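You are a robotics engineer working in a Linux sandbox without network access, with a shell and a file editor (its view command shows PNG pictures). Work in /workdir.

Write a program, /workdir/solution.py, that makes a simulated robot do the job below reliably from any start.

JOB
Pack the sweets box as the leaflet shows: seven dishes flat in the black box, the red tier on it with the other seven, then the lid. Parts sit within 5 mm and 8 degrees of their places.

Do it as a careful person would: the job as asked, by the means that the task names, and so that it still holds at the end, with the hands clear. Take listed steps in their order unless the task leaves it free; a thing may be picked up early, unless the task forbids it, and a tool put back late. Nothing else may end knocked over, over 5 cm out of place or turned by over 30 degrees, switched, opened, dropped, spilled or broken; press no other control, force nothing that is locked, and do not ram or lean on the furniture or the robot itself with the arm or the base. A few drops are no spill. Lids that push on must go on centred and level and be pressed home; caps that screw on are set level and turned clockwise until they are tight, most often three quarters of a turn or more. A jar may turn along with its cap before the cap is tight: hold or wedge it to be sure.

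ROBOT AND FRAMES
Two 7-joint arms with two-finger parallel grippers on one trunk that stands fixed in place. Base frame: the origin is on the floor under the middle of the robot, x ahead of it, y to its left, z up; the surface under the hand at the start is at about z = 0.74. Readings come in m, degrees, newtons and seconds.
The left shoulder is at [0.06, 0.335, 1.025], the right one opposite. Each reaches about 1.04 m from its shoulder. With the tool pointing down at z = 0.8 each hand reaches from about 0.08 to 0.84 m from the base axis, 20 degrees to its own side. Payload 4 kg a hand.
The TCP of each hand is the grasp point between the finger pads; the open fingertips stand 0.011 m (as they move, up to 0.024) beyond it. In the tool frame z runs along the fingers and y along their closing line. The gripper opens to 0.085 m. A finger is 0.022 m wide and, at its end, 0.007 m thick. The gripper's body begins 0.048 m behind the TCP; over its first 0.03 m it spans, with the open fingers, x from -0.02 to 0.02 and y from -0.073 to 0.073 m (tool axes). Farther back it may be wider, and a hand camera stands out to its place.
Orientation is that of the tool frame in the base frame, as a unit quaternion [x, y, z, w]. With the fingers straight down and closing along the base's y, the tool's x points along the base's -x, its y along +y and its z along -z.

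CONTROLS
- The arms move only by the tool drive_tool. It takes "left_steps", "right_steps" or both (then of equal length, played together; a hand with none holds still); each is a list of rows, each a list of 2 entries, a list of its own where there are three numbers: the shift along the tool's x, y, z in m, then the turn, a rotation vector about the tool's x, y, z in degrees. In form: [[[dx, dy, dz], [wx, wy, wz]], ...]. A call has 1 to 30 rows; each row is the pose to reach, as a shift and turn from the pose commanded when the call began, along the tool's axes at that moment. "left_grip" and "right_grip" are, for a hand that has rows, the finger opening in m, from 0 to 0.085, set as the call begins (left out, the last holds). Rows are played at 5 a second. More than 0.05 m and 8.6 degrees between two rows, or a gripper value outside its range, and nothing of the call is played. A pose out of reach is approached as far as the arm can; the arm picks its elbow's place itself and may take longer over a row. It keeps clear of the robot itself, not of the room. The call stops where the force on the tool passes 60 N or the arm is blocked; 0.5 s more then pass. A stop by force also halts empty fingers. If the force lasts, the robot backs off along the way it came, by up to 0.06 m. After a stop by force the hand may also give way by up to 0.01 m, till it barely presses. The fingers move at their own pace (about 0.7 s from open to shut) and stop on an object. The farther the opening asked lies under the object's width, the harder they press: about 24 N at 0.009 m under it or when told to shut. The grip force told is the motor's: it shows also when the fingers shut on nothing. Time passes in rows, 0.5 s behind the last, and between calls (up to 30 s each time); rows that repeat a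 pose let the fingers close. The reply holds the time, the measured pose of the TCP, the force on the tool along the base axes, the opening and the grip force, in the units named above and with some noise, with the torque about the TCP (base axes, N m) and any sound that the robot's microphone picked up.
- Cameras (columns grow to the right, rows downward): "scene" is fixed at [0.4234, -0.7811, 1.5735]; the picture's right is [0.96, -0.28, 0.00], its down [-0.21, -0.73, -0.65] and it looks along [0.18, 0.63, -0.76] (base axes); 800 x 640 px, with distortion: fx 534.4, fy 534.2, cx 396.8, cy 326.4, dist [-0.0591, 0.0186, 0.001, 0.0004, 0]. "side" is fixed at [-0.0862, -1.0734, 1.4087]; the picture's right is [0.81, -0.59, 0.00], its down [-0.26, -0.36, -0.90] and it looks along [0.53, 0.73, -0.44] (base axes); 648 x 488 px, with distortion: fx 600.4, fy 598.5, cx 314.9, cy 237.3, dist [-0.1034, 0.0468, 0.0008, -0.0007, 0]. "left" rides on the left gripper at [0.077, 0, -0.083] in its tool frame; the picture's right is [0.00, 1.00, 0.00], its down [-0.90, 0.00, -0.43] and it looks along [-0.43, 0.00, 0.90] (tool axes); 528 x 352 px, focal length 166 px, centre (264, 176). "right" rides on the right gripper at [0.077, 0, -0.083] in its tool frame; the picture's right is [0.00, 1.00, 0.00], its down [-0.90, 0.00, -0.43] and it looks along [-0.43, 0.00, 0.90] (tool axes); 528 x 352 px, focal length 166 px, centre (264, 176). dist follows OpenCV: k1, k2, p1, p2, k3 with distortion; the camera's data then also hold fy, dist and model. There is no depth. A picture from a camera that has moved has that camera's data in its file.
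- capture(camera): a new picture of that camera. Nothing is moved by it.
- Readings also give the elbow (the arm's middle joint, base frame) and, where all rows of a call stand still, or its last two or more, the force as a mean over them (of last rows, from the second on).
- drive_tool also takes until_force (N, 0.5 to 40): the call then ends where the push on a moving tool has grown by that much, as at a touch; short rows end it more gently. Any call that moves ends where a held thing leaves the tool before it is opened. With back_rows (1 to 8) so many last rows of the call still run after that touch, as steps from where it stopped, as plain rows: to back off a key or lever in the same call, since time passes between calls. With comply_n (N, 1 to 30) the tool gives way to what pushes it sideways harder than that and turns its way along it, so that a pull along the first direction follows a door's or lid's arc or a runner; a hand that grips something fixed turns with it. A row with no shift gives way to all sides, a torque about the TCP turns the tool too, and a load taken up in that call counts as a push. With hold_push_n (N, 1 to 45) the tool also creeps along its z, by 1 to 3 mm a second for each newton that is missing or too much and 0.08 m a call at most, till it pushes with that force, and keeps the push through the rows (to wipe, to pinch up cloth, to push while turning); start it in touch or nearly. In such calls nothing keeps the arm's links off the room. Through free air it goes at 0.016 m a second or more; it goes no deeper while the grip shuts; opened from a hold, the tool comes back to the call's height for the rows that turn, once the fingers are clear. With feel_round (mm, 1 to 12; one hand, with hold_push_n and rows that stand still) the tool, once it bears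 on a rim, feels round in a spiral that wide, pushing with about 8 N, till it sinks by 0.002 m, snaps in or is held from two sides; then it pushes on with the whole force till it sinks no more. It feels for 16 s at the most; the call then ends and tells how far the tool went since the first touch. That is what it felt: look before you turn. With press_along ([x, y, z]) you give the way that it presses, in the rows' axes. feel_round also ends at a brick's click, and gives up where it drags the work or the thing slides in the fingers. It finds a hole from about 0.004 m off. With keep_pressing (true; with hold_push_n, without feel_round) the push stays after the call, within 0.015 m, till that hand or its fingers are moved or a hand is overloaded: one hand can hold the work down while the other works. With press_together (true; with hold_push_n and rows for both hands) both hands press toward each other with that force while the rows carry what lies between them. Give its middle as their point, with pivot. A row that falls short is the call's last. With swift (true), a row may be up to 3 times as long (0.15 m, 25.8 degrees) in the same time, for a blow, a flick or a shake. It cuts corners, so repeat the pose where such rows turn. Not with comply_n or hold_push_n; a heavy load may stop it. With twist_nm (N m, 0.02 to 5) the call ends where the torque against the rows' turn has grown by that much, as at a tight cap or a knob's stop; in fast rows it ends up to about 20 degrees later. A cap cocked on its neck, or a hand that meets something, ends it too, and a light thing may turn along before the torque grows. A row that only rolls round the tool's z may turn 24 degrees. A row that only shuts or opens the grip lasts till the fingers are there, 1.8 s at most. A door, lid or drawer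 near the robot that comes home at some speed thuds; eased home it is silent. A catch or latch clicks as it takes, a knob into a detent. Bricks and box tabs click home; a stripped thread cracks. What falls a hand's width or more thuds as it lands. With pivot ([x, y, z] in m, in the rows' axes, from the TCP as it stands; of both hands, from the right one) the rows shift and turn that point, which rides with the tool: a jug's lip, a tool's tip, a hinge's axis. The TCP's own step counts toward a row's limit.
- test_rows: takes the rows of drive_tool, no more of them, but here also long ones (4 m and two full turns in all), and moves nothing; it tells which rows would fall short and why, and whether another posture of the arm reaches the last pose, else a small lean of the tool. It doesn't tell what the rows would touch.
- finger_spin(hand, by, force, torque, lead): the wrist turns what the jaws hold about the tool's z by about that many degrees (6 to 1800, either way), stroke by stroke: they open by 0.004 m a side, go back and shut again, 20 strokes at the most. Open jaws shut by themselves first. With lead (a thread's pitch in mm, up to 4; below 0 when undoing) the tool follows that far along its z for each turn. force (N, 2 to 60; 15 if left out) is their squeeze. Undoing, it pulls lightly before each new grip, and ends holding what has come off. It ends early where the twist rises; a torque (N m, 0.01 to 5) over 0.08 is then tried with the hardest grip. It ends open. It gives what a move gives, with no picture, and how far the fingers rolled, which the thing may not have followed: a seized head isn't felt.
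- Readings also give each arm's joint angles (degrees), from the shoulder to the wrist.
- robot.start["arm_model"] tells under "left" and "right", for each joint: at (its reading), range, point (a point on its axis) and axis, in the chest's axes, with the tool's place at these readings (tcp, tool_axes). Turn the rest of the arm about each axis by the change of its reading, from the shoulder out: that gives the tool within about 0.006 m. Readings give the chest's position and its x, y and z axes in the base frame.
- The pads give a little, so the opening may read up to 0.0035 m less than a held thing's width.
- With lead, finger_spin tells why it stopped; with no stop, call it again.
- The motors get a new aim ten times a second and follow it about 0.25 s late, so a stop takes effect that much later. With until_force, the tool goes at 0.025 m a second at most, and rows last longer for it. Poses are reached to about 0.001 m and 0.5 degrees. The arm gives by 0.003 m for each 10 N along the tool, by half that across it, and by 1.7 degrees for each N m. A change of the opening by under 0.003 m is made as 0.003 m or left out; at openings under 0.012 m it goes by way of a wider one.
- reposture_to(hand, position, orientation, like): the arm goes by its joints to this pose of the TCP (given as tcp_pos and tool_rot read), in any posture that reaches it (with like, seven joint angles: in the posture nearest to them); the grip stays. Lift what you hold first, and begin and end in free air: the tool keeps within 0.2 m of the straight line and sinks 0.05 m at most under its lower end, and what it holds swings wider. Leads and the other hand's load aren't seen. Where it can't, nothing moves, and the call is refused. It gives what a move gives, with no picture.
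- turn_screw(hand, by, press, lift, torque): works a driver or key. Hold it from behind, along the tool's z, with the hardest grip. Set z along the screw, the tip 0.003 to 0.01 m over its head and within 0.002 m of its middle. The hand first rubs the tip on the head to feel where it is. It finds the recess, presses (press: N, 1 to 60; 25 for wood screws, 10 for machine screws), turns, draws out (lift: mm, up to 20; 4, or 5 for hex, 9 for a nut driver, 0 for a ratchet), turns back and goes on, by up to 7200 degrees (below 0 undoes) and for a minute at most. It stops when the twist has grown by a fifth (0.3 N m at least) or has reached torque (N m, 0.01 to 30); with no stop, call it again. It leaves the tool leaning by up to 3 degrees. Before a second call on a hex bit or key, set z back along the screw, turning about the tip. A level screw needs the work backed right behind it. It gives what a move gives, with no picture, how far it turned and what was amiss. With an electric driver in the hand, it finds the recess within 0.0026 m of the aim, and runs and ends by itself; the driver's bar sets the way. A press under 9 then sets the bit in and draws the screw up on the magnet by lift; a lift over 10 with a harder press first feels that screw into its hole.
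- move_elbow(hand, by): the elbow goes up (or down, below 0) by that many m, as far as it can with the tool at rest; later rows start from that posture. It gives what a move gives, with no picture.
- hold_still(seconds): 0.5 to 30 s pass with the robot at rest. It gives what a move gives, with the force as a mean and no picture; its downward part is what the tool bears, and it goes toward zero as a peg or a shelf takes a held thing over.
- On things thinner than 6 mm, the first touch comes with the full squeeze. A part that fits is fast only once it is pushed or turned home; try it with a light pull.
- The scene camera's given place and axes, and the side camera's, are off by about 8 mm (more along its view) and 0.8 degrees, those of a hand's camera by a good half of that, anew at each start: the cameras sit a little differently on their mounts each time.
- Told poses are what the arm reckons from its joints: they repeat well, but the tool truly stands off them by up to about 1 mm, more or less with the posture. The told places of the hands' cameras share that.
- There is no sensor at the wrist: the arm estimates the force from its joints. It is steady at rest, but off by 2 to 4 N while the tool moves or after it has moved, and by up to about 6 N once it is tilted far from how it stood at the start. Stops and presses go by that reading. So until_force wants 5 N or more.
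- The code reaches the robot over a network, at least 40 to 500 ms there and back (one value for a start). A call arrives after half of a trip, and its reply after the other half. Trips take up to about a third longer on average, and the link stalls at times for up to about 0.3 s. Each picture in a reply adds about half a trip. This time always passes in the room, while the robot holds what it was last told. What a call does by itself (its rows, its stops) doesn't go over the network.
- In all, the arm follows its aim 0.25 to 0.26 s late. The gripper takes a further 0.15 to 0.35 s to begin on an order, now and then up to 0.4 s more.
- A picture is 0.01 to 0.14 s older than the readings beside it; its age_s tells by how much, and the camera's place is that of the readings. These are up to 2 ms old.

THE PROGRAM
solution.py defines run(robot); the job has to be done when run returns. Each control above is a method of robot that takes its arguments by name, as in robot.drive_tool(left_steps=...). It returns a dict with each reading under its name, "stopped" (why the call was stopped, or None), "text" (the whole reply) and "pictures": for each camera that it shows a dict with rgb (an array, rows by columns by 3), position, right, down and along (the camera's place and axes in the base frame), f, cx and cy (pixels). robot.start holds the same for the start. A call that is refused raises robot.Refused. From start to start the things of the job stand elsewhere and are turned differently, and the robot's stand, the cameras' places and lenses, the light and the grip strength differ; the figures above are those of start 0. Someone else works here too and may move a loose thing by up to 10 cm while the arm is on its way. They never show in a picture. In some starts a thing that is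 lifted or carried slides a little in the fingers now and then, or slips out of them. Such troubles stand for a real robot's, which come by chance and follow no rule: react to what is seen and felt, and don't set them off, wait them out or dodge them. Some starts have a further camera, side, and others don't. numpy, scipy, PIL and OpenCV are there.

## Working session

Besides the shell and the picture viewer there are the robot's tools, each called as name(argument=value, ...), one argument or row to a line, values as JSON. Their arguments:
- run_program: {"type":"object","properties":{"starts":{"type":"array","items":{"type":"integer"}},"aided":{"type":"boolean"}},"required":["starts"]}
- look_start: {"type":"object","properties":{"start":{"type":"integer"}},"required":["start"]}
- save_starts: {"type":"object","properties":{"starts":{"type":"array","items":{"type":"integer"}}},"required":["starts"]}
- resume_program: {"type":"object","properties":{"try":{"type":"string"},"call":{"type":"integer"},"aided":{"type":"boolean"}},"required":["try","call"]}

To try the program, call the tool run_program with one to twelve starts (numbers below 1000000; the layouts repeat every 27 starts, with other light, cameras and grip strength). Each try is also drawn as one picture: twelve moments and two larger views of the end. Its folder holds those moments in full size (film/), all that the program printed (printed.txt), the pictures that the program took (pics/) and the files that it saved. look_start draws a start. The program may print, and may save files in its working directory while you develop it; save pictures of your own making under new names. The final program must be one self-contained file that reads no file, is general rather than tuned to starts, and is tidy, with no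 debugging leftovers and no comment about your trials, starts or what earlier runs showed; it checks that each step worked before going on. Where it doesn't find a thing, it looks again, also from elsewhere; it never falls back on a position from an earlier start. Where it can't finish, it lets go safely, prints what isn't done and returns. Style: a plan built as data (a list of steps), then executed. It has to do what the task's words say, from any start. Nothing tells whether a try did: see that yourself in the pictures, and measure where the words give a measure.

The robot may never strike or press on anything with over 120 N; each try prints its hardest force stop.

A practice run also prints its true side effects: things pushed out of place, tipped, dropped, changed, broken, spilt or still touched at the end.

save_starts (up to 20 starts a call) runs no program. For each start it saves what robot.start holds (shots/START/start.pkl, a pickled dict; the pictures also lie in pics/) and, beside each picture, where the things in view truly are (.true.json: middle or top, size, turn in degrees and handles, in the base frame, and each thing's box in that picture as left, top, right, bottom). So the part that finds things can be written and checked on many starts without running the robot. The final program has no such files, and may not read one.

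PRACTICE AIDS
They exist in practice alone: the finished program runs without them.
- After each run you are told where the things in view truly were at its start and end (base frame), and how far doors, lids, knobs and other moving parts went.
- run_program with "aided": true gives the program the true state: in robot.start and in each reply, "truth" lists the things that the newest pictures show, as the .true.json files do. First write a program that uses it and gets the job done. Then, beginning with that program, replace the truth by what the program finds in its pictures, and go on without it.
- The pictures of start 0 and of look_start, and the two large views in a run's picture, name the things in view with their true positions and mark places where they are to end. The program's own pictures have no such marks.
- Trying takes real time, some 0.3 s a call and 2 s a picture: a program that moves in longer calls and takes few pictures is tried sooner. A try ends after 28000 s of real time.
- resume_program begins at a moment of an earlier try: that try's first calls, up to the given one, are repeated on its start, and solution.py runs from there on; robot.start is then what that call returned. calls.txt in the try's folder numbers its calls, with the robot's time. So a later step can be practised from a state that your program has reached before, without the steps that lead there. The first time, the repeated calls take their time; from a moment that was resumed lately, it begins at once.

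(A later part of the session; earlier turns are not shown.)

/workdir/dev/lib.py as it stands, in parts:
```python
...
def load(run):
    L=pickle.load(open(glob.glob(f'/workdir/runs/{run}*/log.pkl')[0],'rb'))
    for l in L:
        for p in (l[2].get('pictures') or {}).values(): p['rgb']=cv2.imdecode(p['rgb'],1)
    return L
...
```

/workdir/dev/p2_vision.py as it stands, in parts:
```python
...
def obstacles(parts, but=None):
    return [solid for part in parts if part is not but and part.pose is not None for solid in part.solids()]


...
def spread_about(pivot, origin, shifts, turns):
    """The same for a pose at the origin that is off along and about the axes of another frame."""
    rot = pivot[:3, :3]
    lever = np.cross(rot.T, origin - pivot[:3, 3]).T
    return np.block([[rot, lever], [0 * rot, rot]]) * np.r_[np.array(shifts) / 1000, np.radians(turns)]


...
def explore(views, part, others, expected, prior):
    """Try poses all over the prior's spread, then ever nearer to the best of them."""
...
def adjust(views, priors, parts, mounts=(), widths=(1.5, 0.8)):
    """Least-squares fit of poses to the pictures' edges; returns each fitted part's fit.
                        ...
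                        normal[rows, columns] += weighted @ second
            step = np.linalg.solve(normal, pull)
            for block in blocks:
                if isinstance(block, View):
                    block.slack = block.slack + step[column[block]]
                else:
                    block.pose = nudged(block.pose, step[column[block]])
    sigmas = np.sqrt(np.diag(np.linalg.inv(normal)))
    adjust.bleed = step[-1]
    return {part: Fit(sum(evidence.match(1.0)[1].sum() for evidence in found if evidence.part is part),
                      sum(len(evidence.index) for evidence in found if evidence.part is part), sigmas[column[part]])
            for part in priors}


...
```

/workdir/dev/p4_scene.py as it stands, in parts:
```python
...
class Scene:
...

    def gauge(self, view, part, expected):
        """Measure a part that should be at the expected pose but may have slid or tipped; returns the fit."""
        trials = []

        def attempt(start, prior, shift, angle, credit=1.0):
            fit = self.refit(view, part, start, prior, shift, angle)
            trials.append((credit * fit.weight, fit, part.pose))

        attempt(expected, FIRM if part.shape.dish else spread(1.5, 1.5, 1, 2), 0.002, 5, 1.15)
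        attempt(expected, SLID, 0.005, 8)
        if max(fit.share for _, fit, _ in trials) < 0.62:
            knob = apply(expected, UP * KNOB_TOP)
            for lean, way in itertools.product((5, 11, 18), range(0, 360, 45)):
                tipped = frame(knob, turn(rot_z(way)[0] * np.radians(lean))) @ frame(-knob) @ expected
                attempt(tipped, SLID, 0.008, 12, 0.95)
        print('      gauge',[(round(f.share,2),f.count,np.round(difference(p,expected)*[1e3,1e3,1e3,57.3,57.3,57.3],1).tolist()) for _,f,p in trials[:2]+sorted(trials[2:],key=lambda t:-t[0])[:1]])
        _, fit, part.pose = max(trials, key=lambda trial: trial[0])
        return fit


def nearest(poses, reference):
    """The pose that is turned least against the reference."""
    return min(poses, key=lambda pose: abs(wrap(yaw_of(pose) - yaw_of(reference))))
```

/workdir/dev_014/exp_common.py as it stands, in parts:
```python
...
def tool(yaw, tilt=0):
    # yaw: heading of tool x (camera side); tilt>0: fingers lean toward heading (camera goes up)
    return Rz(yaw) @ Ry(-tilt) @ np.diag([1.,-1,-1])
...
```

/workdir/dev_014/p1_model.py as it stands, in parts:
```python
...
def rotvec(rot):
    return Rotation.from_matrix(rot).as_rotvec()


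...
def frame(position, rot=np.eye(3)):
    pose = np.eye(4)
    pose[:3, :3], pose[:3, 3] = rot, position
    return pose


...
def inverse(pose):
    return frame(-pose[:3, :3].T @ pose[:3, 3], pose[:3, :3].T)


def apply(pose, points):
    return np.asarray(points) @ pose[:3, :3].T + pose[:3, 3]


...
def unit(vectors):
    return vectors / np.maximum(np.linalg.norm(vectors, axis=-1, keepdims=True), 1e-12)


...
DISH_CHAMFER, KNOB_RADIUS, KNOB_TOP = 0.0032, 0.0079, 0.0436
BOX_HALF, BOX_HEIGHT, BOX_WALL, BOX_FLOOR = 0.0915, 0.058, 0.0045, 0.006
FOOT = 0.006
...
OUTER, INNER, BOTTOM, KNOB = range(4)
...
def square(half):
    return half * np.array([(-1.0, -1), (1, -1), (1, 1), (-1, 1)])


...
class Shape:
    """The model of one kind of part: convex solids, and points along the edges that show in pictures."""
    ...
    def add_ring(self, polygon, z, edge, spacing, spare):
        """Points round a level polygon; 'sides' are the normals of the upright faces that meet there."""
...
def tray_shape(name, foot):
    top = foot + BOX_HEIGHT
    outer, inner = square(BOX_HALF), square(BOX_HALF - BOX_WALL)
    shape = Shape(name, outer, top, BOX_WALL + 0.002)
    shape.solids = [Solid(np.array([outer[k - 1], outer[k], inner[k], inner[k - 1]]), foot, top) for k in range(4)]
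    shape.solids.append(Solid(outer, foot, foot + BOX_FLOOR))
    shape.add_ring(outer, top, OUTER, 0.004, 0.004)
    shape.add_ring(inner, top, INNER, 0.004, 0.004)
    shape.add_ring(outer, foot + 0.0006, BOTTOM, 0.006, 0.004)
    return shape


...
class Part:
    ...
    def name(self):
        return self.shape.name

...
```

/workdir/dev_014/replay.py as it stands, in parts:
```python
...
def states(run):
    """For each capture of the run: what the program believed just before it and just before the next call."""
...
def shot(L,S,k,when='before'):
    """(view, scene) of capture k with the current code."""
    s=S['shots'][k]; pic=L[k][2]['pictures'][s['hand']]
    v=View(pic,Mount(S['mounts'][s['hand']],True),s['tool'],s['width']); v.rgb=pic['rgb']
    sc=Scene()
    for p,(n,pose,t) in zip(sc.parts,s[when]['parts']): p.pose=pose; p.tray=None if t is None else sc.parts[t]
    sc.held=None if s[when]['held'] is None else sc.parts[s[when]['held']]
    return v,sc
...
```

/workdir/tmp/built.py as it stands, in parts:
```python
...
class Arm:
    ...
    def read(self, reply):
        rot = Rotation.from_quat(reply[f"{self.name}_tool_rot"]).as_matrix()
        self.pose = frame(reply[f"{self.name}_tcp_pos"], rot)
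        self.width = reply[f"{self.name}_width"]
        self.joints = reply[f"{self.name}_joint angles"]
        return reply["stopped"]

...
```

```bash
cd /workdir && cat runs/014_start2/printed.txt | cut -c1-260 | head -150; cat tmp/g.py | head -60
```

```text
put the red dish into the box left True 0.6 tilt 0 call 33
   pick off [-0.1 -2.7 -0.3  0.1 -0.   0. ]
put the red dish into the box: the left arm did not arrive: stopped in row 8 (left hand): the held thing left the tool; the commanded pose is now the measured one
put the red dish into the box left True 0.5 tilt 0 call 44
   pick off [-2.4  0.4 -0.5 -0.  -0.  -0. ]
      gauge [(np.float64(0.84), 248, [-0.5, 0.1, 0.9, -0.1, 0.3, 0.2]), (np.float64(0.85), 248, [-0.4, 0.1, 1.2, 0.0, 0.4, 0.2])]
   held 0.84 248 [ 0.2  0.2 -0.9  0.3  0.2 -0.2] tray 0.66 178 [0.24 0.24 0.1 ]
   target off [ 0.2  0.3 -0.9  0.1 -0.3 -0.4]
   down False [ 0.6  1.   0.4  0.1 -0.4  0.4]
      gauge [(np.float64(0.89), 129, [0.3, 0.5, -0.0, 0.0, -0.0, -0.1]), (np.float64(0.89), 129, [0.4, 0.5, 0.2, 0.1, -0.1, -0.1])]
   after 0.89 129 [ 0.3  0.5 -0.   0.  -0.  -0.1]
put the red dish into the box left True 0.9 tilt 0 call 58
   pick off [ 1.7  2.4  0.2  0.  -0.   0.1]
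      gauge [(np.float64(0.91), 214, [0.1, -0.0, 0.7, 0.1, -0.2, -0.1]), (np.float64(0.92), 214, [0.1, -0.3, 1.1, -0.3, -0.1, -0.1])]
   held 0.91 214 [ 0.1  0.1 -0.7 -0.1  0.2  0.1] tray 0.89 196 [0.07 0.11 0.07]
   target off [-0.8 -1.2 -0.7 -0.1  0.2  0.2]
   down False [ 0.7 -0.4  0.2  0.1 -0.2  0.1]
      gauge [(np.float64(0.89), 254, [0.5, -0.4, -0.3, -0.1, 0.1, 0.1]), (np.float64(0.9), 254, [0.5, -0.1, -0.7, 0.2, 0.1, 0.1])]
   after 0.89 254 [ 0.5 -0.4 -0.3 -0.1  0.1  0.1]
put the green dish into the box left True 3.5 tilt 0 call 71
   pick off [-0.7 -0.7  0.4 -0.   0.   0.6]
      gauge [(np.float64(0.78), 128, [0.4, -0.3, 0.4, 0.1, 0.1, 0.1]), (np.float64(0.79), 128, [1.1, -0.6, 1.6, 0.2, -0.7, -0.3])]
   held 0.78 128 [-0.2 -0.6 -0.4  0.1 -0.1 -0.1] tray 0.66 254 [0.2  0.15 0.08]
   target off [ 0.6  0.8 -0.4 -0.1 -0.1 -0.1]
   down True [ 0.4  0.6  3.4  0.   0.  -0.2]
      gauge [(np.float64(0.77), 130, [1.2, -1.6, -0.8, -0.1, -0.3, 0.6]), (np.float64(0.8), 129, [1.2, -1.0, -2.1, 0.1, -1.2, 0.8])]
   held 0.77 130 [-1.2 -1.3  0.9 -0.3  0.  -0.6] tray 0.66 255 [0.2  0.15 0.08]
   target off [-1.1  1.2  0.9  0.1  0.3 -0.5]
   down True [0.1 0.4 2.5 0.1 0.  0.1]
      gauge [(np.float64(0.8), 129, [-0.1, 0.4, -0.5, -0.1, -0.2, -0.7]), (np.float64(0.82), 128, [0.1, 0.7, -1.0, 0.1, -1.1, -0.6])]
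   held 0.8 129 [ 0.4  0.3  0.5 -0.2  0.   0.7] tray 0.66 255 [0.2  0.15 0.08]
   target off [ 0.2 -0.5  0.5  0.1  0.2  0.7]
   down True [ 0.6 -0.3  1.8 -0.  -0.1 -0.1]
      gauge [(np.float64(0.6), 151, [-0.3, 0.5, -0.0, -0.1, 0.0, 0.7]), (np.float64(0.6), 151, [0.2, -2.0, 2.6, -1.4, 0.3, 0.9]), (np.float64(0.6), 151, [-0.7, 0.9, -1.1, -0.3, 0.4, 0.8])]
   after 0.6 151 [-0.3  0.5 -0.  -0.1  0.   0.7]
put the blue dish into the box left True 0.4 tilt 0 call 94
   pick off [-0.2  1.  -0.   0.1  0.   0. ]
      gauge [(np.float64(0.8), 166, [0.2, -0.5, 0.4, -0.0, 0.2, 0.1]), (np.float64(0.8), 164, [0.1, -0.3, 1.0, 0.1, 1.0, 0.2])]
   held 0.8 166 [ 0.3  0.5 -0.4 -0.2 -0.1 -0.1] tray 0.77 265 [0.08 0.08 0.06]
   target off [-0.1  0.3 -0.4  0.  -0.2 -0.1]
   down False [-0.   0.6  0.6  0.1 -0.1 -0. ]
      gauge [(np.float64(0.91), 189, [-0.2, 0.6, 0.0, -0.0, 0.0, -0.3]), (np.float64(0.91), 189, [-0.2, 0.5, 0.1, -0.2, 0.1, -0.2])]
   after 0.91 189 [-0.2  0.6  0.  -0.   0.  -0.3]
put the yellow dish into the box left True 2.1 tilt 0 call 107
   pick off [-0.9 -1.7 -0.1  0.1 -0.   0.5]
      gauge [(np.float64(0.79), 82, [0.3, 0.3, 0.4, 0.2, -0.1, 0.0]), (np.float64(0.84), 82, [0.4, 0.0, 2.4, 1.8, -0.9, -0.2])]
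   held 0.79 82 [ 0.2 -0.2 -0.4 -0.  -0.2 -0. ] tray 0.83 181 [0.2  0.24 0.13]
   target off [-1.4 -0.6 -0.4 -0.2  0.1 -0.1]
   down False [ 0.4  0.1  0.5 -0.   0.1  0.2]
      gauge [(np.float64(0.94), 73, [0.9, 0.6, 0.1, 0.1, -0.0, 0.3]), (np.float64(0.95), 73, [1.0, 1.2, 0.0, 1.3, -0.4, 0.3])]
   after 0.94 73 [ 0.9  0.6  0.1  0.1 -0.   0.3]
put the white dish into the box left True 0.1 tilt 0 call 120
   pick off [-0.2  0.2 -0.4  0.  -0.1  0.2]
      gauge [(np.float64(0.73), 116, [0.1, -0.1, 0.7, 0.1, 0.2, -0.4]), (np.float64(0.74), 117, [0.8, -0.4, 1.9, 0.1, -0.2, -0.2])]
   held 0.73 116 [-0.3  0.1 -0.7 -0.  -0.2  0.4] tray 0.83 225 [0.12 0.11 0.06]
   target off [ 0.6  0.7 -0.7 -0.1 -0.2  0.3]
   down False [ 0.4  0.   0.  -0.2 -0.1 -0.1]
      gauge [(np.float64(0.98), 118, [0.1, 0.2, 0.1, 0.1, 0.1, -0.0]), (np.float64(0.98), 118, [0.1, 0.3, 0.2, 0.4, 0.1, -0.1])]
   after 0.98 118 [ 0.1  0.2  0.1  0.1  0.1 -0. ]
put the yellow dish into the box left True 1.6 tilt 15 call 133
   pick off [-1.1 -1.1 -0.1 -0.   0.  -0.1]
      gauge [(np.float64(0.86), 74, [0.0, -0.7, 0.2, 0.1, -0.0, 0.2]), (np.float64(0.88), 73, [0.3, -1.1, 1.6, -0.0, -0.6, 0.3])]
   held 0.86 74 [ 0.2 -0.8 -0.2  0.1  0.  -0.2] tray 0.80 230 [0.09 0.12 0.07]
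   target off [-0.8  0.5 -0.2 -0.1  0.  -0.2]
   down False [ 0.9 -0.3 -0.2 -0.1 -0.2  0.1]
      gauge [(np.float64(0.96), 104, [1.1, -0.4, 0.1, 0.1, 0.1, 0.2]), (np.float64(0.97), 104, [0.7, -0.6, 1.5, 0.4, 0.8, 0.3])]
   after 0.96 104 [ 1.1 -0.4  0.1  0.1  0.1  0.2]
   inspect [('red', np.float64(0.92), [0.8, 0.6, -1.1, -0.1, 0.1, -0.0]), ('red', np.float64(0.88), [0.4, -0.6, -1.1, 0.0, 0.1, 0.0]), ('green', np.float64(0.87), [-0.5, -0.1, -0.6, 0.0, 0.1, 0.4]), ('blue', np.float64(0.92), [-0.2, 0.5, -0.8, 0.0, 0.0, -0.3])
put on the tier left True 1.4 tilt 0 call 148
   pick off [-0.7 -1.3  0.7  0.  -0.2 -0.1]
      gauge [(np.float64(0.82), 132, [-1.8, -0.4, -1.0, 0.2, 1.0, -0.1]), (np.float64(0.67), 139, [-6.6, 1.2, 1.0, 0.1, 0.4, -0.0])]
   held 0.82 132 [ 0.6 -0.4 -0.6 -1.1 -0.1  0.1] tray 0.90 156 [0.15 0.19 0.07]
   target off [-0.6 -0.  -0.6 -0.2 -1.   0.1]
   down True [-0.2  0.1  2.4 -0.1 -0.1 -0. ]
      gauge [(np.float64(0.8), 117, [-0.3, -0.2, 0.2, 0.2, 0.4, -0.1]), (np.float64(0.8), 117, [-0.6, -0.1, 0.7, 0.2, 0.7, -0.2])]
   held 0.8 117 [ 0.1  0.3 -0.9 -0.5  0.   0.1] tray 0.90 158 [0.16 0.19 0.07]
   target off [-0.1  0.2 -0.9 -0.2 -0.4  0.1]
   down True [-0.4  0.   2.6  0.1  0.1  0.1]
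      gauge [(np.float64(0.79), 117, [-0.3, 0.2, -0.1, -0.2, 0.1, 0.1]), (np.float64(0.78), 117, [-0.4, 0.2, -0.0, -0.2, 0.1, 0.1])]
   held 0.79 117 [-0.1 -0.4  0.1 -0.  -0.2 -0.1] tray 0.90 158 [0.16 0.19 0.07]
   target off [-0.1 -0.3  0.1  0.2 -0.1 -0.1]
   down True [ 0.1 -0.   3.4 -0.1 -0.1 -0.1]
put on the tier: the tier part does not go down into its place
      gauge [(np.float64(0.83), 136, [0.8, 1.0, -1.8, 0.1, -0.5, -0.0]), (np.float64(0.83), 136, [1.4, 1.2, -2.6, 0.4, -1.0, 0.1])]
   held 0.83 136 [-0.7  0.7  2.6  0.5 -0.2  0. ] tray False
   target off [-0.2 -0.9  2.6 -0.1  0.5  0. ]
   down False [-0.2 -0.2 -0.  -0.   0.1  0. ]
      gauge [(np.float64(0.76), 268, [-0.1, -0.9, 0.4, 0.0, -0.2, 0.1]), (np.float64(0.76), 268, [-0.1, -0.9, 0.4, 0.0, -0.1, 0.1])]
   after 0.76 268 [-0.1 -0.9  0.4  0.  -0.2  0.1]
put on the tier left True 0.1 tilt 0 call 178
   pick off [ 0.1  0.4  0.5 -0.1  0.1 -0. ]
      gauge [(np.float64(0.72), 135, [1.0, 2.2, -0.8, 1.3, -0.6, -0.1]), (np.float64(0.57), 135, [-1.2, 5.6, 5.2, 3.8, -2.6, 0.1])]
   held 0.72 135 [-0.8  0.2 -1.4  0.3  1.4  0.1] tray 0.92 155 [0.19 0.14 0.07]
   target off [ 0.5  0.1 -1.4 -1.3  0.6  0.1]
   down True [ 0.1  0.9  2.2  0.2 -0.1 -0.1]
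      gauge [(np.float64(0.81), 121, [-0.5, -1.1, 0.2, 0.4, -0.1, 0.0]), (np.float64(0.73), 138, [-0.2, 0.2, 0.8, 0.4, -0.1, 0.0])]
   held 0.81 121 [ 1.6 -0.2 -0.8  0.   0.4 -0. ] tray 0.92 157 [0.19 0.14 0.07]
   target off [ 0.5  1.4 -0.8 -0.4  0.1 -0. ]
   down True [-0.2  0.1  3.3  0.  -0.  -0.1]
      gauge [(np.float64(0.81), 123, [0.0, -0.0, -0.1, 0.1, 0.0, -0.1]), (np.float64(0.81), 123, [0.0, -0.0, -0.1, 0.1, 0.0, -0.1])]
   held 0.81 123 [ 0.1  0.2 -0.  -0.   0.1  0.1] tray 0.92 155 [0.19 0.15 0.07]
   target off [-0.1  0.1 -0.  -0.1 -0.   0. ]
   down True [ 0.3 -0.7  3.3 -0.  -0.1  0.2]
put on the tier: the tier part does not go down into its place
      gauge [(np.float64(0.83), 123, [-0.2, -0.3, -0.2, -0.2, 0.0, 0.1]), (np.float64(0.84), 123, [-0.2, -0.5, -0.4, -0.3, 0.1, 0.0])]
   held 0.83 123 [ 0.2 -0.2  0.4  0.  -0.2 -0.1] tray False
   target off [ 0.3  0.1  0.4  0.2 -0.  -0.1]
   down True [ 0.4 -0.3  3.  -0.2  0.2  0.1]
      gauge [(np.float64(0.46), 144, [-1.6, 0.2, -0.7, -0.1, 0.9, -0.1]), (np.float64(0.46), 144, [-2.2, -0.1, -1.6, -0.3, 1.7, -0.2]), (np.float64(0.7), 157, [-2.4, 5.5, -3.0, 3.3, -1.2, 0.1])]
   held 0.7 157 [-1.  -4.1 -2.3  0.2  3.5 -0. ] tray False
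   target off [ 3.7 -2.  -2.3 -3.3  1.2 -0. ]
      gauge [(np.float64(0.7), 158, [0.2, -0.3, -0.5, -0.4, 0.1, 0.1]), (np.float64(0.77), 156, [3.3, -3.4, -3.3, -2.2, 0.5, 0.1])]
   held 0.7 158 [-0.2  0.1  1.1  0.  -0.4 -0.1] tray False
   target off [-0.2 -0.1  1.1  0.4 -0.1 -0.1]
   down True [ 0.2  0.6 10.3  0.2 -0.2 -0.1]
      gauge [(np.float64(0.7), 158, [-0.4, -0.3, -0.4, -0.4, 0.1, 0.0]), (np.float64(0.77), 156, [2.8, -3.3, -3.1, -2.0, 0.5, 0.0])]
   held 0.7 158 [-0.1 -0.3  1.  -0.  -0.4 -0. ] tray False
   target off [ 0.3 -0.1  1.   0.4 -0.1 -0. ]
   down True [-0.2  0.2 10.  -0.2  0.3 -0.1]
setting the tier part aside: the tier part does not go down into its place
      gauge [(np.float64(0.69), 157, [0.2, -1.3, -1.4, -0.9, 0.1, -0.1]), (np.float64(0.76), 155, [3.5, -3.2, -2.5, -1.6, 0.2, -0.0])]
   held 0.69 157 [ 0.2  0.5  2.8  0.2 -0.9  0.1] tray False
   target off [-0.4  0.4  2.8  0.9 -0.1  0.1]
   down True [ 1.1  0.4  6.7  0.  -0.2  0. ]
      gauge [(np.float64(0.7), 159, [-0.8, -0.4, -0.3, 0.4, 0.2, -0.0]), (np.float64(0.82), 141, [2.4, -3.3, -2.6, -0.9, 0.5, -0.0])]
   held 0.7 159 [ 1.  -0.3 -0.2 -0.3  0.3  0. ] tray False
   target off [ 0.6  0.8 -0.2 -0.4 -0.2  0. ]
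   down True [-0.2  0.3  7.2 -0.1  0.1 -0.1]
      gauge [(np.float64(0.71), 157, [0.5, 0.8, 0.4, -0.3, 0.0, 0.0]), (np.float64(0.75), 155, [3.9, -0.4, 0.2, -0.5, -0.0, 0.1])]
   held 0.71 157 [-1.2  0.1  0.   0.1 -0.3 -0. ] tray False
   target off [-0.4 -1.1  0.   0.3 -0.  -0. ]
   down True [ 0.2  0.2  7.  -0.  -0.   0. ]
setting the tier part aside: the tier part does not go down into its place
      gauge [(np.float64(0.7), 156, [-0.1, 0.1, 0.3, 0.4, -0.1, -0.1]), (np.float64(0.76), 155, [3.4, -1.4, -0.6, -0.3, 0.0, 0.1])]
   held 0.7 156 [ 0.4 -0.1 -1.   0.   0.4  0.1] tray False
   target off [ 0.2  0.4 -1.  -0.4  0.1  0.1]
   down True [ 0.2  0.1  8.1  0.1  0.2 -0.1]
      gauge [(np.float64(0.7), 157, [-0.1, -1.2, -1.0, -0.8, 0.0, -0.0]), (np.float64(0.76), 155, [3.4, -2.5, -1.3, -1.0, -0.0, 0.2])]
   held 0.7 157 [ 0.3  0.1  2.2  0.2 -0.8  0. ] tray False
   target off [ 0.   0.3  2.2  0.8 -0.   0. ]
   down True [ 0.   0.3  5.8  0.  -0.3 -0.2]
      gauge [(np.float64(0.69), 156, [0.0, 0.5, 0.6, 0.5, 0.0, 0.1]), (np.float64(0.76), 155, [3.6, -0.4, 0.3, 0.3, 0.0, 0.2])]
   held 0.69 156 [ 0.1 -0.1 -1.4 -0.1  0.5 -0.1] tray False
   target off [ 0.1  0.1 -1.4 -0.5  0.  -0.1]
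   down True [0.4 0.  7.2 0.  0.1 0.3]
setting the tier part aside: the tier part does not go down into its place
put on the tier left True 0.0 tilt 0 call 260
   pick off [ 0.6 -1.6  1.  -0.1 -0.1 -0.5]
      gauge [(np.float64(0.82), 121, [-0.4, 0.9, -0.6, 1.5, -0.1, -0.2]), (np.float64(0.68), 143, [1.1, 7.2, 2.2, 1.0, 0.1, -0.2])]
   held 0.82 121 [ 0.8  0.  -1.6 -0.3  1.4  0.2] tray 0.91 153 [0.19 0.14 0.07]
import sys; sys.path.insert(0,'dev')
from lib import *
L=pickle.load(open('runs/007_start2/log.pkl','rb')); M=pickle.load(open('runs/006_start2/mount.pkl','rb'))
ims=[]
for k in (0,3,5,22):
    l=L[k]; h=l['hand']; m=M[h]; p=l['pictures'][h]
    v=View(p,Mount(frame(m[:3],turn(m[3:])),True),l['read'][h+'_width'])
    ims.append(draw(v,np.uint8(255*(p['rgb']/255)**0.6),[],1.7,grip=True)[280:])
mont(ims,2,'tmp/m1.png')
```

```bash
cd /workdir && python3 - <<'EOF'
import re
p='dev/p1_model.py'; s=open(p).read()
s=s.replace("BOX_HALF, BOX_HEIGHT, BOX_WALL, BOX_FLOOR = 0.0915, 0.058, 0.0045, 0.006","BOX_HALF, BOX_HEIGHT, BOX_WALL, BOX_RIM, BOX_FLOOR = 0.0915, 0.058, 0.006, 0.0045, 0.006")
s=s.replace("shape = Shape(name, outer, top, BOX_WALL + 0.002)","shape = Shape(name, outer, top, BOX_WALL)")
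s=s.replace("shape.add_ring(inner, top, INNER, 0.004, 0.004)","shape.add_ring(square(BOX_HALF - BOX_RIM), top, INNER, 0.004, 0.004)")
open(p,'w').write(s)
p='dev/p2_vision.py'; s=open(p).read()
s=s.replace("    adjust.bleed = step[-1]\n","")
open(p,'w').write(s)
p='dev/p4_scene.py'; s=open(p).read()
a=s.index("    def gauge(self"); b=s.index("def nearest(poses")
s=s[:a]+'''    def gauge(self, view, part, expected, prior):
        """Measure a part that lies anywhere within the prior's spread of the expected pose."""
        part.pose = expected
        explore([view], part, obstacles(self.parts, part), expected, prior)
        return adjust([view], {part: (expected, prior)}, self.parts)[part], part.pose


'''+s[b:]
open(p,'w').write(s)
EOF
cat > tmp/g.py <<'EOF'
import sys; sys.path.insert(0,'/workdir/dev')
from replay import *
np.set_printoptions(precision=1)
for run in sys.argv[1:]:
    L=load(run); S=states(run)
    for k,s in S['shots'].items():
        if s['before']['held'] is None: continue
        v,sc=shot(L,S,k); part=sc.held; e=part.pose
        y=v.tool[:3,1]; z=e[:3,2]; x=unit(np.cross(y,z)); pads=frame(apply(v.tool,[0,0,0.015]),np.column_stack([x,np.cross(z,x),z]))
        tier=part.name=='tier'
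        P=[spread_about(pads,e[:3,3],[1.5,0.5,0.4],[2 if tier else .3,.4,.3 if tier else 4]),spread_about(pads,e[:3,3],[3,0.6,3],[2.5 if tier else 1.2,4,.5 if tier else 4])]
        out=[]
        t=time.time()
        for pr in P:
            f,pose=sc.gauge(v,part,e,pr)
            d=inverse(pads)@pose@inverse(e)@pads
            out.append('%.2f %3d w%5.1f %s'%(f.share,f.count,f.weight,np.r_[d[:3,3]*1000,np.degrees(rotvec(d[:3,:3]))]))
        print(run[-6:],k,part.name.ljust(6),' | '.join(o.ljust(48) for o in out),'%.1fs'%(time.time()-t))
EOF
export OMP_NUM_THREADS=1; python3 tmp/g.py 014_start0 > tmp/o1 & python3 tmp/g.py 014_start2 > tmp/o2; wait; cat tmp/o1 tmp/o2
```

```text
start0 41 red    0.80 252 w202.6 [ 0.1  0.3  1.5  0.  -0.4 -0.2]  | 0.81 252 w203.7 [-0.   0.2  1.8  0.  -0.4 -0.2]  0.3s
start0 54 red    0.81 182 w147.7 [ 0.1  0.1  1.5 -0.6 -0.1  0.4]  | 0.83 181 w150.5 [-0.2 -0.   2.8 -0.1  0.5  0.5]  0.2s
start0 67 green  0.74 136 w100.1 [-0.6  0.2  1.   0.  -0.4 -0.2]  | 0.76 141 w106.6 [-1.2  0.2  3.   0.4 -0.6 -0.2]  0.2s
start0 70 green  0.75 149 w111.2 [ 0.3  0.6  0.3  0.2 -0.2  0.1]  | 0.75 148 w110.7 [-0.   0.5  0.9  1.  -0.7  0.2]  0.1s
start0 84 green  0.73 140 w102.4 [-0.7  0.5  0.8  0.1 -0.4  0.3]  | 0.74 144 w106.6 [-1.2  0.5  2.1  0.5 -0.9  0.4]  0.1s
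start0 97 blue   0.62 162 w101.2 [ 0.7  1.   1.1  0.2 -0.3 -0.9]  | 0.67 162 w109.2 [-0.6  0.5  3.8 -0.1 -1.4 -0.4]  0.2s
start0 110 yellow 0.73  70 w 51.1 [ 0.6  0.5  0.6  0.1 -0.1 -0.5]  | 0.75  79 w 59.3 [-0.6  0.4  3.6  0.1 -0.7 -0.5]  0.1s
start0 115 yellow 0.74  80 w 59.4 [-0.3 -0.1  0.1 -0.  -0.1  0.1]  | 0.75  79 w 58.9 [-0.4 -0.1  0.4 -0.2 -0.4  0.1]  0.1s
start0 120 yellow 0.76  79 w 60.4 [ 0.1  0.3  0.1  0.  -0.2 -0.1]  | 0.76  80 w 61.0 [-0.1  0.3  0.4  0.2 -1.  -0.1]  0.1s
start0 126 yellow 0.75  80 w 59.8 [-0.5 -0.2 -0.2 -0.  -0.2  0. ]  | 0.81  80 w 64.5 [-0.3 -0.2 -1.3 -0.1 -1.3  0. ]  0.1s
start0 131 yellow 0.76  80 w 60.5 [ 0.2 -0.3 -0.  -0.  -0.2  0. ]  | 0.80  80 w 63.8 [ 0.2 -0.2 -0.3 -0.4 -1.4 -0.1]  0.1s
start0 136 yellow 0.76  80 w 61.1 [-0.1  0.2 -0.1  0.  -0.2  0.1]  | 0.80  80 w 64.3 [-0.1  0.2 -0.4  0.1 -1.4  0.1]  0.1s
start0 142 yellow 0.77  79 w 61.0 [ 0.2 -0.3 -0.  -0.  -0.2  0. ]  | 0.81  79 w 63.7 [ 0.1 -0.2 -0.2 -0.4 -1.2 -0. ]  0.1s
start0 147 yellow 0.76  79 w 60.1 [ 0.2  0.1  0.1  0.  -0.2 -0.2]  | 0.81  79 w 63.8 [-0.   0.1  0.3  0.  -1.7 -0.1]  0.1s
start0 152 yellow 0.78  80 w 62.6 [-0.3  0.2  0.   0.  -0.2  0.1]  | 0.81  80 w 64.8 [-0.5  0.2  0.2 -0.  -1.1  0.1]  0.1s
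start0 158 yellow 0.74  80 w 59.5 [ 0.   0.1  0.1  0.  -0.2 -0. ]  | 0.79  80 w 62.9 [-0.3  0.1  0.5 -0.1 -1.7 -0. ]  0.1s
start0 163 yellow 0.75  81 w 60.6 [ 0.1 -0.   0.  -0.  -0.2  0. ]  | 0.80  80 w 63.6 [-0.1 -0.   0.1 -0.1 -1.6  0.1]  0.1s
start0 168 yellow 0.76  81 w 61.9 [-0.1  0.1  0.1 -0.  -0.2  0.3]  | 0.79  81 w 64.0 [-0.3  0.1  0.3 -0.2 -1.1  0.2]  0.1s
start0 193 yellow 0.83  82 w 68.1 [-1.7 -0.2  0.  -0.  -0.2  1.3]  | 0.83  82 w 68.0 [-2.1 -0.2  0.6 -0.2 -0.9  1.4]  0.1s
start0 211 white  0.71  91 w 64.7 [ 0.2  0.4  1.   0.1 -0.4 -0.9]  | 0.73  91 w 66.5 [-0.3  0.4  2.4  0.2 -0.3 -0.3]  0.1s
start0 224 yellow 0.59  59 w 35.0 [-1.1 -0.1  0.2 -0.  -0.1 -0.4]  | 0.61  58 w 35.4 [-2.  -0.1  2.5 -0.2 -1.3 -0.6]  0.1s
start0 239 tier   0.78 136 w106.5 [-1.9  0.7  0.2  0.3 -0.1  0. ]  | 0.79 116 w 91.7 [-1.7  0.4  0.7  0.5 -0.2 -0.1]  0.1s
start0 242 tier   0.74 135 w100.5 [-2.2  1.1  0.3  0.2 -0.1  0.2]  | 0.76 116 w 88.6 [-1.5  0.9  2.1  0.9 -0.1  0. ]  0.1s
start0 257 tier   0.67 135 w 90.6 [-0.3 -0.6  0.1 -0.6  0.4 -0.1]  | 0.68 133 w 90.9 [-0.  -0.6  2.6 -1.4  0.5 -0. ]  0.1s
start0 262 tier   0.71 131 w 93.6 [ 0.3  0.1  0.  -0.  -0.1  0.1]  | 0.72 131 w 94.0 [ 0.4  0.1  0.7 -0.3 -0.1  0.1]  0.1s
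start0 267 tier   0.73 131 w 96.1 [ 0.  -0.1 -0.1 -0.  -0.1  0.1]  | 0.73 131 w 95.4 [-0.1 -0.  -1.   0.3 -0.1  0. ]  0.1s
start0 273 tier   0.71 131 w 92.9 [ 0.4  0.6 -0.3  0.1  0.   0.1]  | 0.77 131 w100.3 [-0.1  1.3 -4.6  1.6  0.1 -0. ]  0.1s
start0 278 tier   0.77 131 w100.8 [-0.  -0.5 -0.2 -0.  -0.1  0. ]  | 0.78 133 w103.2 [-0.3 -0.4 -2.2  0.7 -0.1 -0.1]  0.1s
start0 292 tier   0.70 134 w 94.2 [-0.4 -0.9  0.1 -0.3  0.2 -0.2]  | 0.72 132 w 94.5 [-0.1 -1.   2.3 -1.   0.2 -0.1]  0.1s
start0 297 tier   0.73 131 w 95.7 [ 0.4  0.3  0.   0.1 -0.2  0. ]  | 0.74 130 w 95.9 [ 0.5  0.3  0.6 -0.1 -0.2  0.1]  0.1s
start0 302 tier   0.74 132 w 97.1 [-0.2 -0.3 -0.1 -0.   0.1  0. ]  | 0.74 131 w 96.6 [-0.3 -0.3 -0.9  0.2  0.1 -0. ]  0.1s
start0 308 tier   0.74 131 w 96.3 [ 0.2  0.8 -0.3 -0.1 -0.2  0.1]  | 0.78 134 w104.2 [-0.2  1.2 -3.8  1.1 -0.2 -0. ]  0.1s
start0 313 tier   0.77 134 w103.2 [-0.3 -0.3 -0.1  0.1  0.1 -0.1]  | 0.78 134 w104.3 [-0.5 -0.2 -1.5  0.6  0.1 -0.1]  0.2s
start0 327 tier   0.69 134 w 91.9 [-0.2 -0.5  0.2 -0.   0.2 -0.2]  | 0.72 132 w 94.6 [ 0.2 -0.5  3.7 -1.2  0.2 -0.1]  0.2s
start0 332 tier   0.72 132 w 95.5 [ 0.  -0.3 -0.  -0.3 -0.1  0.1]  | 0.73 132 w 96.3 [ 0.1 -0.3  0.1 -0.3 -0.1  0.1]  0.2s
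start0 337 tier   0.73 130 w 95.5 [ 0.1  0.1 -0.1 -0.3 -0.1  0.1]  | 0.73 131 w 96.0 [-0.   0.2 -1.2  0.1 -0.1  0.1]  0.2s
start0 343 tier   0.72 130 w 94.0 [ 0.2  0.6 -0.3  0.4  0.   0.1]  | 0.76 133 w101.6 [-0.2  1.1 -4.1  1.7  0.  -0. ]  0.1s
start0 348 tier   0.75 133 w100.4 [-0.1 -0.  -0.1 -0.1 -0.1 -0. ]  | 0.77 134 w103.8 [-0.3  0.  -1.6  0.4 -0.2 -0.1]  0.2s
start0 362 tier   0.70 132 w 91.9 [-1.2 -0.6  0.2 -0.   0.1 -0.2]  | 0.73 131 w 95.5 [-0.8 -0.6  3.3 -1.1  0.1 -0.1]  0.2s
start0 367 tier   0.73 131 w 95.2 [ 0.4 -0.1 -0.  -0.  -0.1  0.1]  | 0.72 131 w 94.5 [ 0.4 -0.1 -0.3  0.  -0.1  0. ]  0.1s
start0 372 tier   0.73 131 w 95.4 [-0.2  0.2 -0.   0.1 -0.   0.1]  | 0.73 131 w 95.0 [-0.2  0.2 -0.6  0.3 -0.   0.1]  0.1s
start0 378 tier   0.73 131 w 95.2 [-0.1  0.3 -0.3  0.2  0.1  0.1]  | 0.78 131 w101.9 [-0.6  0.8 -4.5  1.5  0.2 -0.1]  0.1s
start0 383 tier   0.78 131 w101.6 [-0.1  0.1 -0.1  0.1  0.  -0.1]  | 0.78 131 w101.6 [-0.3  0.2 -1.8  0.7  0.  -0.2]  0.1s
start0 397 tier   0.68 131 w 88.6 [-1.  -0.4  0.2 -0.   0.1 -0.1]  | 0.72 131 w 93.9 [-0.5 -0.5  4.4 -1.4  0.1  0. ]  0.1s
start0 399 tier   0.72 131 w 94.2 [-0.1 -0.1  0.  -0.   0.1  0.1]  | 0.71 130 w 91.9 [-0.  -0.1  0.4 -0.2  0.1  0.1]  0.1s
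start0 404 tier   0.73 127 w 93.2 [ 0.  -0.3 -0.1 -0.1  0.1 -0. ]  | 0.73 127 w 92.8 [-0.1 -0.2 -1.2  0.3  0.1 -0.1]  0.1s
start0 409 tier   0.74 127 w 94.6 [-0.1  0.4 -0.1  0.1  0.   0.1]  | 0.74 127 w 94.4 [-0.3  0.5 -1.1  0.4  0.   0. ]  0.1s
start0 415 tier   0.71 127 w 89.6 [ 0.2  0.4 -0.3  0.   0.1 -0. ]  | 0.76 131 w 99.0 [-0.3  1.1 -4.7  1.4  0.1 -0.2]  0.1s
start0 420 tier   0.78 131 w101.8 [ 0.  -0.5 -0.1  0.2  0.   0. ]  | 0.79 131 w103.1 [-0.2 -0.4 -1.5  0.6  0.  -0.1]  0.2s
start0 425 tier   0.75 131 w 98.6 [-0.4  0.2 -0.   0.2 -0.1 -0. ]  | 0.76 136 w103.6 [-0.4  0.2 -0.7 -0.4  0.   0. ]  0.2s
start0 439 tier   0.69 132 w 91.5 [-0.2 -0.8  0.2 -0.   0.1 -0.1]  | 0.72 131 w 94.8 [ 0.2 -0.8  3.3 -1.1  0.2  0. ]  0.1s
start0 444 tier   0.71 131 w 93.1 [-0.6  0.2  0.1 -0.1 -0.1 -0.1]  | 0.72 131 w 94.5 [-0.4  0.2  1.2 -0.5 -0.1 -0. ]  0.1s
start0 449 tier   0.75 129 w 96.8 [ 0.3  0.1 -0.1 -0.1 -0.   0.1]  | 0.75 129 w 96.2 [ 0.2  0.2 -0.9  0.2 -0.1  0.1]  0.1s
start0 455 tier   0.73 129 w 93.6 [ 0.1  0.1 -0.3  0.1 -0.2  0.1]  | 0.74 138 w102.6 [-0.4  0.5 -4.5  0.7 -0.1  0. ]  0.1s
start0 460 tier   0.78 131 w101.6 [ 0.1  0.2 -0.1  0.2 -0.  -0.1]  | 0.78 131 w102.8 [-0.   0.2 -1.   0.5 -0.  -0.2]  0.1s
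start0 465 tier   0.78 132 w103.0 [-0.  -0.6 -0.   0.   0.1  0. ]  | 0.78 132 w103.1 [-0.1 -0.6 -0.4  0.2  0.1 -0. ]  0.2s
start0 479 tier   0.71 134 w 94.7 [-0.4 -0.6  0.1 -0.3  0.3 -0.2]  | 0.72 133 w 95.5 [-0.2 -0.6  2.2 -1.   0.3 -0.1]  0.2s
start0 484 tier   0.74 132 w 98.2 [ 0.1 -0.3 -0.  -0.  -0.   0.2]  | 0.74 132 w 97.5 [ 0.1 -0.2 -0.  -0.  -0.   0.2]  0.1s
start0 489 tier   0.74 131 w 97.3 [ 0.3  0.2 -0.1 -0.  -0.  -0. ]  | 0.74 131 w 96.8 [ 0.2  0.4 -1.2  0.4 -0.  -0. ]  0.1s
start0 495 tier   0.74 132 w 97.8 [-0.1  0.5 -0.3  0.1 -0.1  0. ]  | 0.78 134 w104.4 [-0.5  0.9 -3.9  1.3 -0.1 -0.1]  0.1s
start0 500 tier   0.77 134 w103.5 [-0.  -0.5 -0.1  0.1 -0.1 -0.1]  | 0.78 134 w104.7 [-0.2 -0.4 -1.7  0.6 -0.1 -0.1]  0.1s
start2 52 red    0.84 248 w209.3 [ 0.2 -0.2  0.9 -0.  -0.4  0.2]  | 0.85 248 w210.6 [ 0.1  0.   1.2 -0.2 -0.3  0.1]  0.3s
start2 65 red    0.91 214 w194.9 [-0.   0.   0.7 -0.1 -0.  -0. ]  | 0.92 214 w196.0 [-0.2  0.   1.1 -0.2  0.2 -0.1]  0.2s
start2 78 green  0.78 127 w 98.5 [-0.5 -0.3  0.3  0.  -0.   0.1]  | 0.79 128 w100.9 [-0.8 -0.2  1.2 -0.3  0.1 -0.2]  0.2s
start2 83 green  0.77 130 w 99.8 [-1.8 -0.1 -0.8 -0.2  0.3  0.7]  | 0.81 129 w103.9 [-1.2  0.  -2.3 -0.6  0.3  0.9]  0.1s
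start2 88 green  0.80 129 w103.6 [ 0.5 -0.1 -0.5 -0.1  0.2 -0.7]  | 0.81 129 w105.1 [ 0.9  0.  -1.4 -0.4  0.2 -0.5]  0.1s
start2 101 blue   0.80 165 w131.3 [-0.5  0.3  0.6  0.1 -0.3  0.1]  | 0.80 164 w131.3 [-0.8  0.2  1.   0.2 -1.   0.2]  0.2s
start2 114 yellow 0.80  82 w 65.5 [ 0.2 -0.1  0.4 -0.  -0.4  0. ]  | 0.84  82 w 68.6 [-1.  -0.1  2.  -0.2 -1.9 -0.1]  0.1s
start2 127 white  0.73 117 w 85.2 [-0.4  0.1  0.7  0.  -0.3 -0.3]  | 0.74 117 w 86.5 [-0.8  0.2  1.6 -0.1  0.  -0.2]  0.1s
start2 140 yellow 0.86  73 w 63.0 [-0.8 -0.   0.3 -0.  -0.1  0.2]  | 0.91  65 w 58.9 [-1.2 -0.   1.2  0.2 -0.8  0.3]  0.1s
start2 155 tier   0.81 136 w110.6 [-0.7  0.6  0.   0.9  0.1 -0.1]  | 0.86 117 w100.9 [-0.6 -0.8  0.5  1.3  0.  -0.2]  0.1s
start2 160 tier   0.81 117 w 94.2 [-0.2 -0.1 -0.   0.1 -0.  -0.1]  | 0.81 117 w 94.2 [-0.2 -0.1 -0.1  0.1 -0.  -0.1]  0.1s
start2 165 tier   0.83 119 w 98.8 [ 0.1 -0.8  0.1  0.3  0.2  0.1]  | 0.80 125 w100.0 [-0.   0.3 -1.1 -0.3  0.2  0.1]  0.1s
start2 171 tier   0.84 119 w 99.7 [ 0.9 -0.3 -0.1  1.   0.2 -0.2]  | 0.85 121 w102.3 [ 0.7 -0.5 -1.8  0.5  0.2 -0.1]  0.1s
start2 185 tier   0.72 142 w102.3 [-0.4 -1.   0.  -1.   0.2 -0.1]  | 0.80 122 w 97.2 [-0.4  0.3  0.2 -1.3  0.3 -0.1]  0.1s
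start2 190 tier   0.73 142 w103.8 [ 0.1  0.3 -0.   0.1 -0.  -0. ]  | 0.81 121 w 97.9 [ 0.1  1.5  0.5 -0.3 -0.   0. ]  0.2s
start2 195 tier   0.81 124 w100.6 [-0.1  0.  -0.1 -0.1 -0.1 -0. ]  | 0.81 124 w100.9 [-0.3  0.2 -0.9  0.2 -0.1 -0.1]  0.1s
start2 201 tier   0.82 123 w100.6 [ 0.2  0.1 -0.1  0.   0.   0. ]  | 0.82 123 w101.3 [ 0.1  0.2 -1.   0.4  0.  -0. ]  0.1s
start2 206 tier   0.75 155 w116.9 [ 0.7 -1.4 -0.3 -2.6  0.4  0.2]  | 0.80 142 w113.8 [-0.  -0.1 -5.8 -1.1  0.3 -0. ]  0.2s
start2 208 tier   0.75 157 w117.7 [-3.3 -0.2 -0.3  0.1  0.1  0.3]  | 0.77 157 w120.3 [-3.8  0.4 -5.2  1.7  0.1  0.1]  0.2s
start2 213 tier   0.75 156 w117.4 [-2.9 -0.1 -0.2  0.1  0.1  0.2]  | 0.76 155 w117.4 [-3.5  0.4 -5.   1.7  0.   0. ]  0.2s
start2 219 tier   0.67 157 w105.5 [-0.4  0.1 -0.1  0.   0.2  0. ]  | 0.76 156 w118.0 [-4.1  0.6 -4.   1.3  0.3 -0. ]  0.2s
start2 224 tier   0.76 158 w120.7 [-3.1  0.1 -0.1 -0.1 -0.2  0.1]  | 0.76 157 w119.6 [-3.4  0.3 -2.4  0.6 -0.2 -0. ]  0.2s
start2 229 tier   0.77 150 w115.2 [-3.6 -1.1 -0.1  0.3  0.1  0.1]  | 0.74 157 w116.2 [-3.9 -0.  -2.1  0.8  0.1 -0. ]  0.2s
start2 235 tier   0.76 152 w116.3 [-3.4 -0.  -0.1  0.   0.1  0.1]  | 0.77 155 w119.5 [-3.3  0.2  0.3 -0.2  0.1  0.1]  0.2s
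start2 240 tier   0.76 155 w117.6 [-3.3  0.3 -0.1  0.1  0.3  0.2]  | 0.75 155 w116.9 [-3.5  0.6 -2.6  0.9  0.3  0.1]  0.2s
start2 245 tier   0.76 142 w108.4 [-3.5 -0.1 -0.  -0.1 -0.1  0.2]  | 0.80 140 w111.8 [-3.8  0.7 -1.9  0.4 -0.1  0. ]  0.2s
start2 267 tier   0.73 142 w104.0 [-0.1 -0.7  0.1 -0.7 -0.3 -0.2]  | 0.81 122 w 98.7 [-0.   0.6  1.  -1.2 -0.3 -0.2]  0.2s
start2 272 tier   0.79 123 w 97.3 [-0.1  0.3  0.   0.   0.3  0. ]  | 0.79 123 w 97.3 [-0.1  0.3 -0.   0.   0.3  0. ]  0.1s
start2 277 tier   0.81 129 w104.3 [ 0.5 -0.8 -0.3 -1.2  0.2  0.2]  | 0.81 130 w105.7 [ 0.1 -0.3 -3.8 -0.1  0.2  0.1]  0.2s
start2 283 tier   0.78 135 w105.6 [ 0.   0.9 -0.  -0.4  0.1  0.1]  | 0.81 129 w104.8 [-0.2  1.2 -1.8  0.2  0.1 -0. ]  0.2s
start2 288 tier   0.82 129 w106.3 [ 0.1 -0.2 -0.1  0.2  0.  -0.1]  | 0.83 128 w106.0 [-0.1  0.1 -2.2  0.9 -0.  -0.2]  0.1s
start2 293 tier   0.82 129 w105.9 [-0.5  0.4 -0.1  0.   0.2 -0. ]  | 0.82 130 w106.4 [-0.7  0.6 -1.3  0.4  0.2 -0.1]  0.2s
start2 299 tier   0.82 128 w104.4 [ 0.2  0.  -0.1  0.1  0.1 -0. ]  | 0.81 129 w104.7 [ 0.1  0.2 -1.1  0.4  0.1 -0.1]  0.1s
start2 304 tier   0.83 128 w105.6 [-0.  -0.  -0.1  0.  -0.  -0.1]  | 0.82 128 w105.0 [-0.2  0.1 -1.3  0.4 -0.  -0.1]  0.2s
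start2 309 tier   0.83 128 w105.7 [ 0.1 -0.4 -0.1  0.   0.1 -0. ]  | 0.82 129 w105.7 [-0.  -0.3 -0.9  0.3  0.1 -0.1]  0.1s
start2 323 tier   0.82 135 w110.8 [ 0.2  1.1  0.   0.7 -0.1 -0.2]  | 0.82 135 w111.3 [ 0.3  1.1  0.9  1.  -0.1 -0.2]  0.1s
start2 336 purple 0.73 125 w 90.8 [ 0.4 -0.6  0.7 -0.1 -0.2  0.1]  | 0.73 125 w 91.4 [ 0.1 -0.7  1.2 -0.1 -0.9 -0. ]  0.1s
start2 352 teal   0.63 128 w 80.6 [-0.5  0.8 -1.   0.5  0.1 -3.6]  | 0.85 130 w110.7 [ 0.8  0.3 -5.   0.2  2.7 -3. ]  0.1s
start2 354 teal   0.84 131 w109.5 [-0.2 -0.2  0.  -0.2 -0.1 -0.1]  | 0.84 131 w110.0 [-0.3 -0.   0.  -0.5 -0.4 -0.3]  0.1s
start2 381 purple 0.73  97 w 70.7 [ 0.7 -0.2  0.6 -0.  -0.  -0.1]  | 0.74  97 w 71.5 [ 0.7 -0.1  1.1 -0.2  0.5 -0.2]  0.1s
start2 394 purple 0.77 128 w 98.5 [-0.2 -0.1  0.5  0.1 -0.1 -0.1]  | 0.77 129 w 98.8 [-0.3 -0.2  0.8  0.4 -0.2  0.1]  0.1s
start2 422 teal   0.79 120 w 95.2 [ 0.4  0.7  0.8  0.1 -0.2 -0.2]  | 0.76 134 w102.1 [ 0.1  0.3  1.4  0.5 -0.3 -0.2]  0.1s
start2 435 pink   0.80 117 w 93.6 [-1.3 -0.1  0.6 -0.  -0.  -0.4]  | 0.80 117 w 93.9 [-1.5  0.1  1.2 -0.4 -0.1 -0.5]  0.1s
start2 448 pink   0.70 102 w 71.2 [ 0.6  0.1  0.8  0.1  0.  -4.1]  | 0.72 101 w 72.3 [-0.2 -0.   2.5 -0.  -0.4 -4.7]  0.1s
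start2 450 pink   0.71 101 w 71.4 [-0.2 -0.2  0.7 -0.  -0.1 -0.5]  | 0.71 100 w 70.9 [-1.  -0.3  2.2 -0.4 -0.7 -1. ]  0.1s
start2 463 orange 0.89 126 w112.4 [-0.3  0.2  1.1  0.1 -0.1 -0.1]  | 0.90 126 w113.4 [-0.3  0.1  1.6  0.2  0.3 -0.1]  0.1s
start2 478 lid    0.85 118 w 99.9 [-0.4  0.2  0.7  0.1  0.4  0.2]  | 0.86 118 w101.4 [-0.4  0.2  0.9 -0.1  0.3  0.2]  0.1s
start2 483 lid    0.86 119 w102.0 [-0.2  0.2 -0.1  0.1  0.1  0.1]  | 0.85 119 w101.6 [-0.1  0.2 -0.2  0.1  0.1  0.1]  0.1s
```

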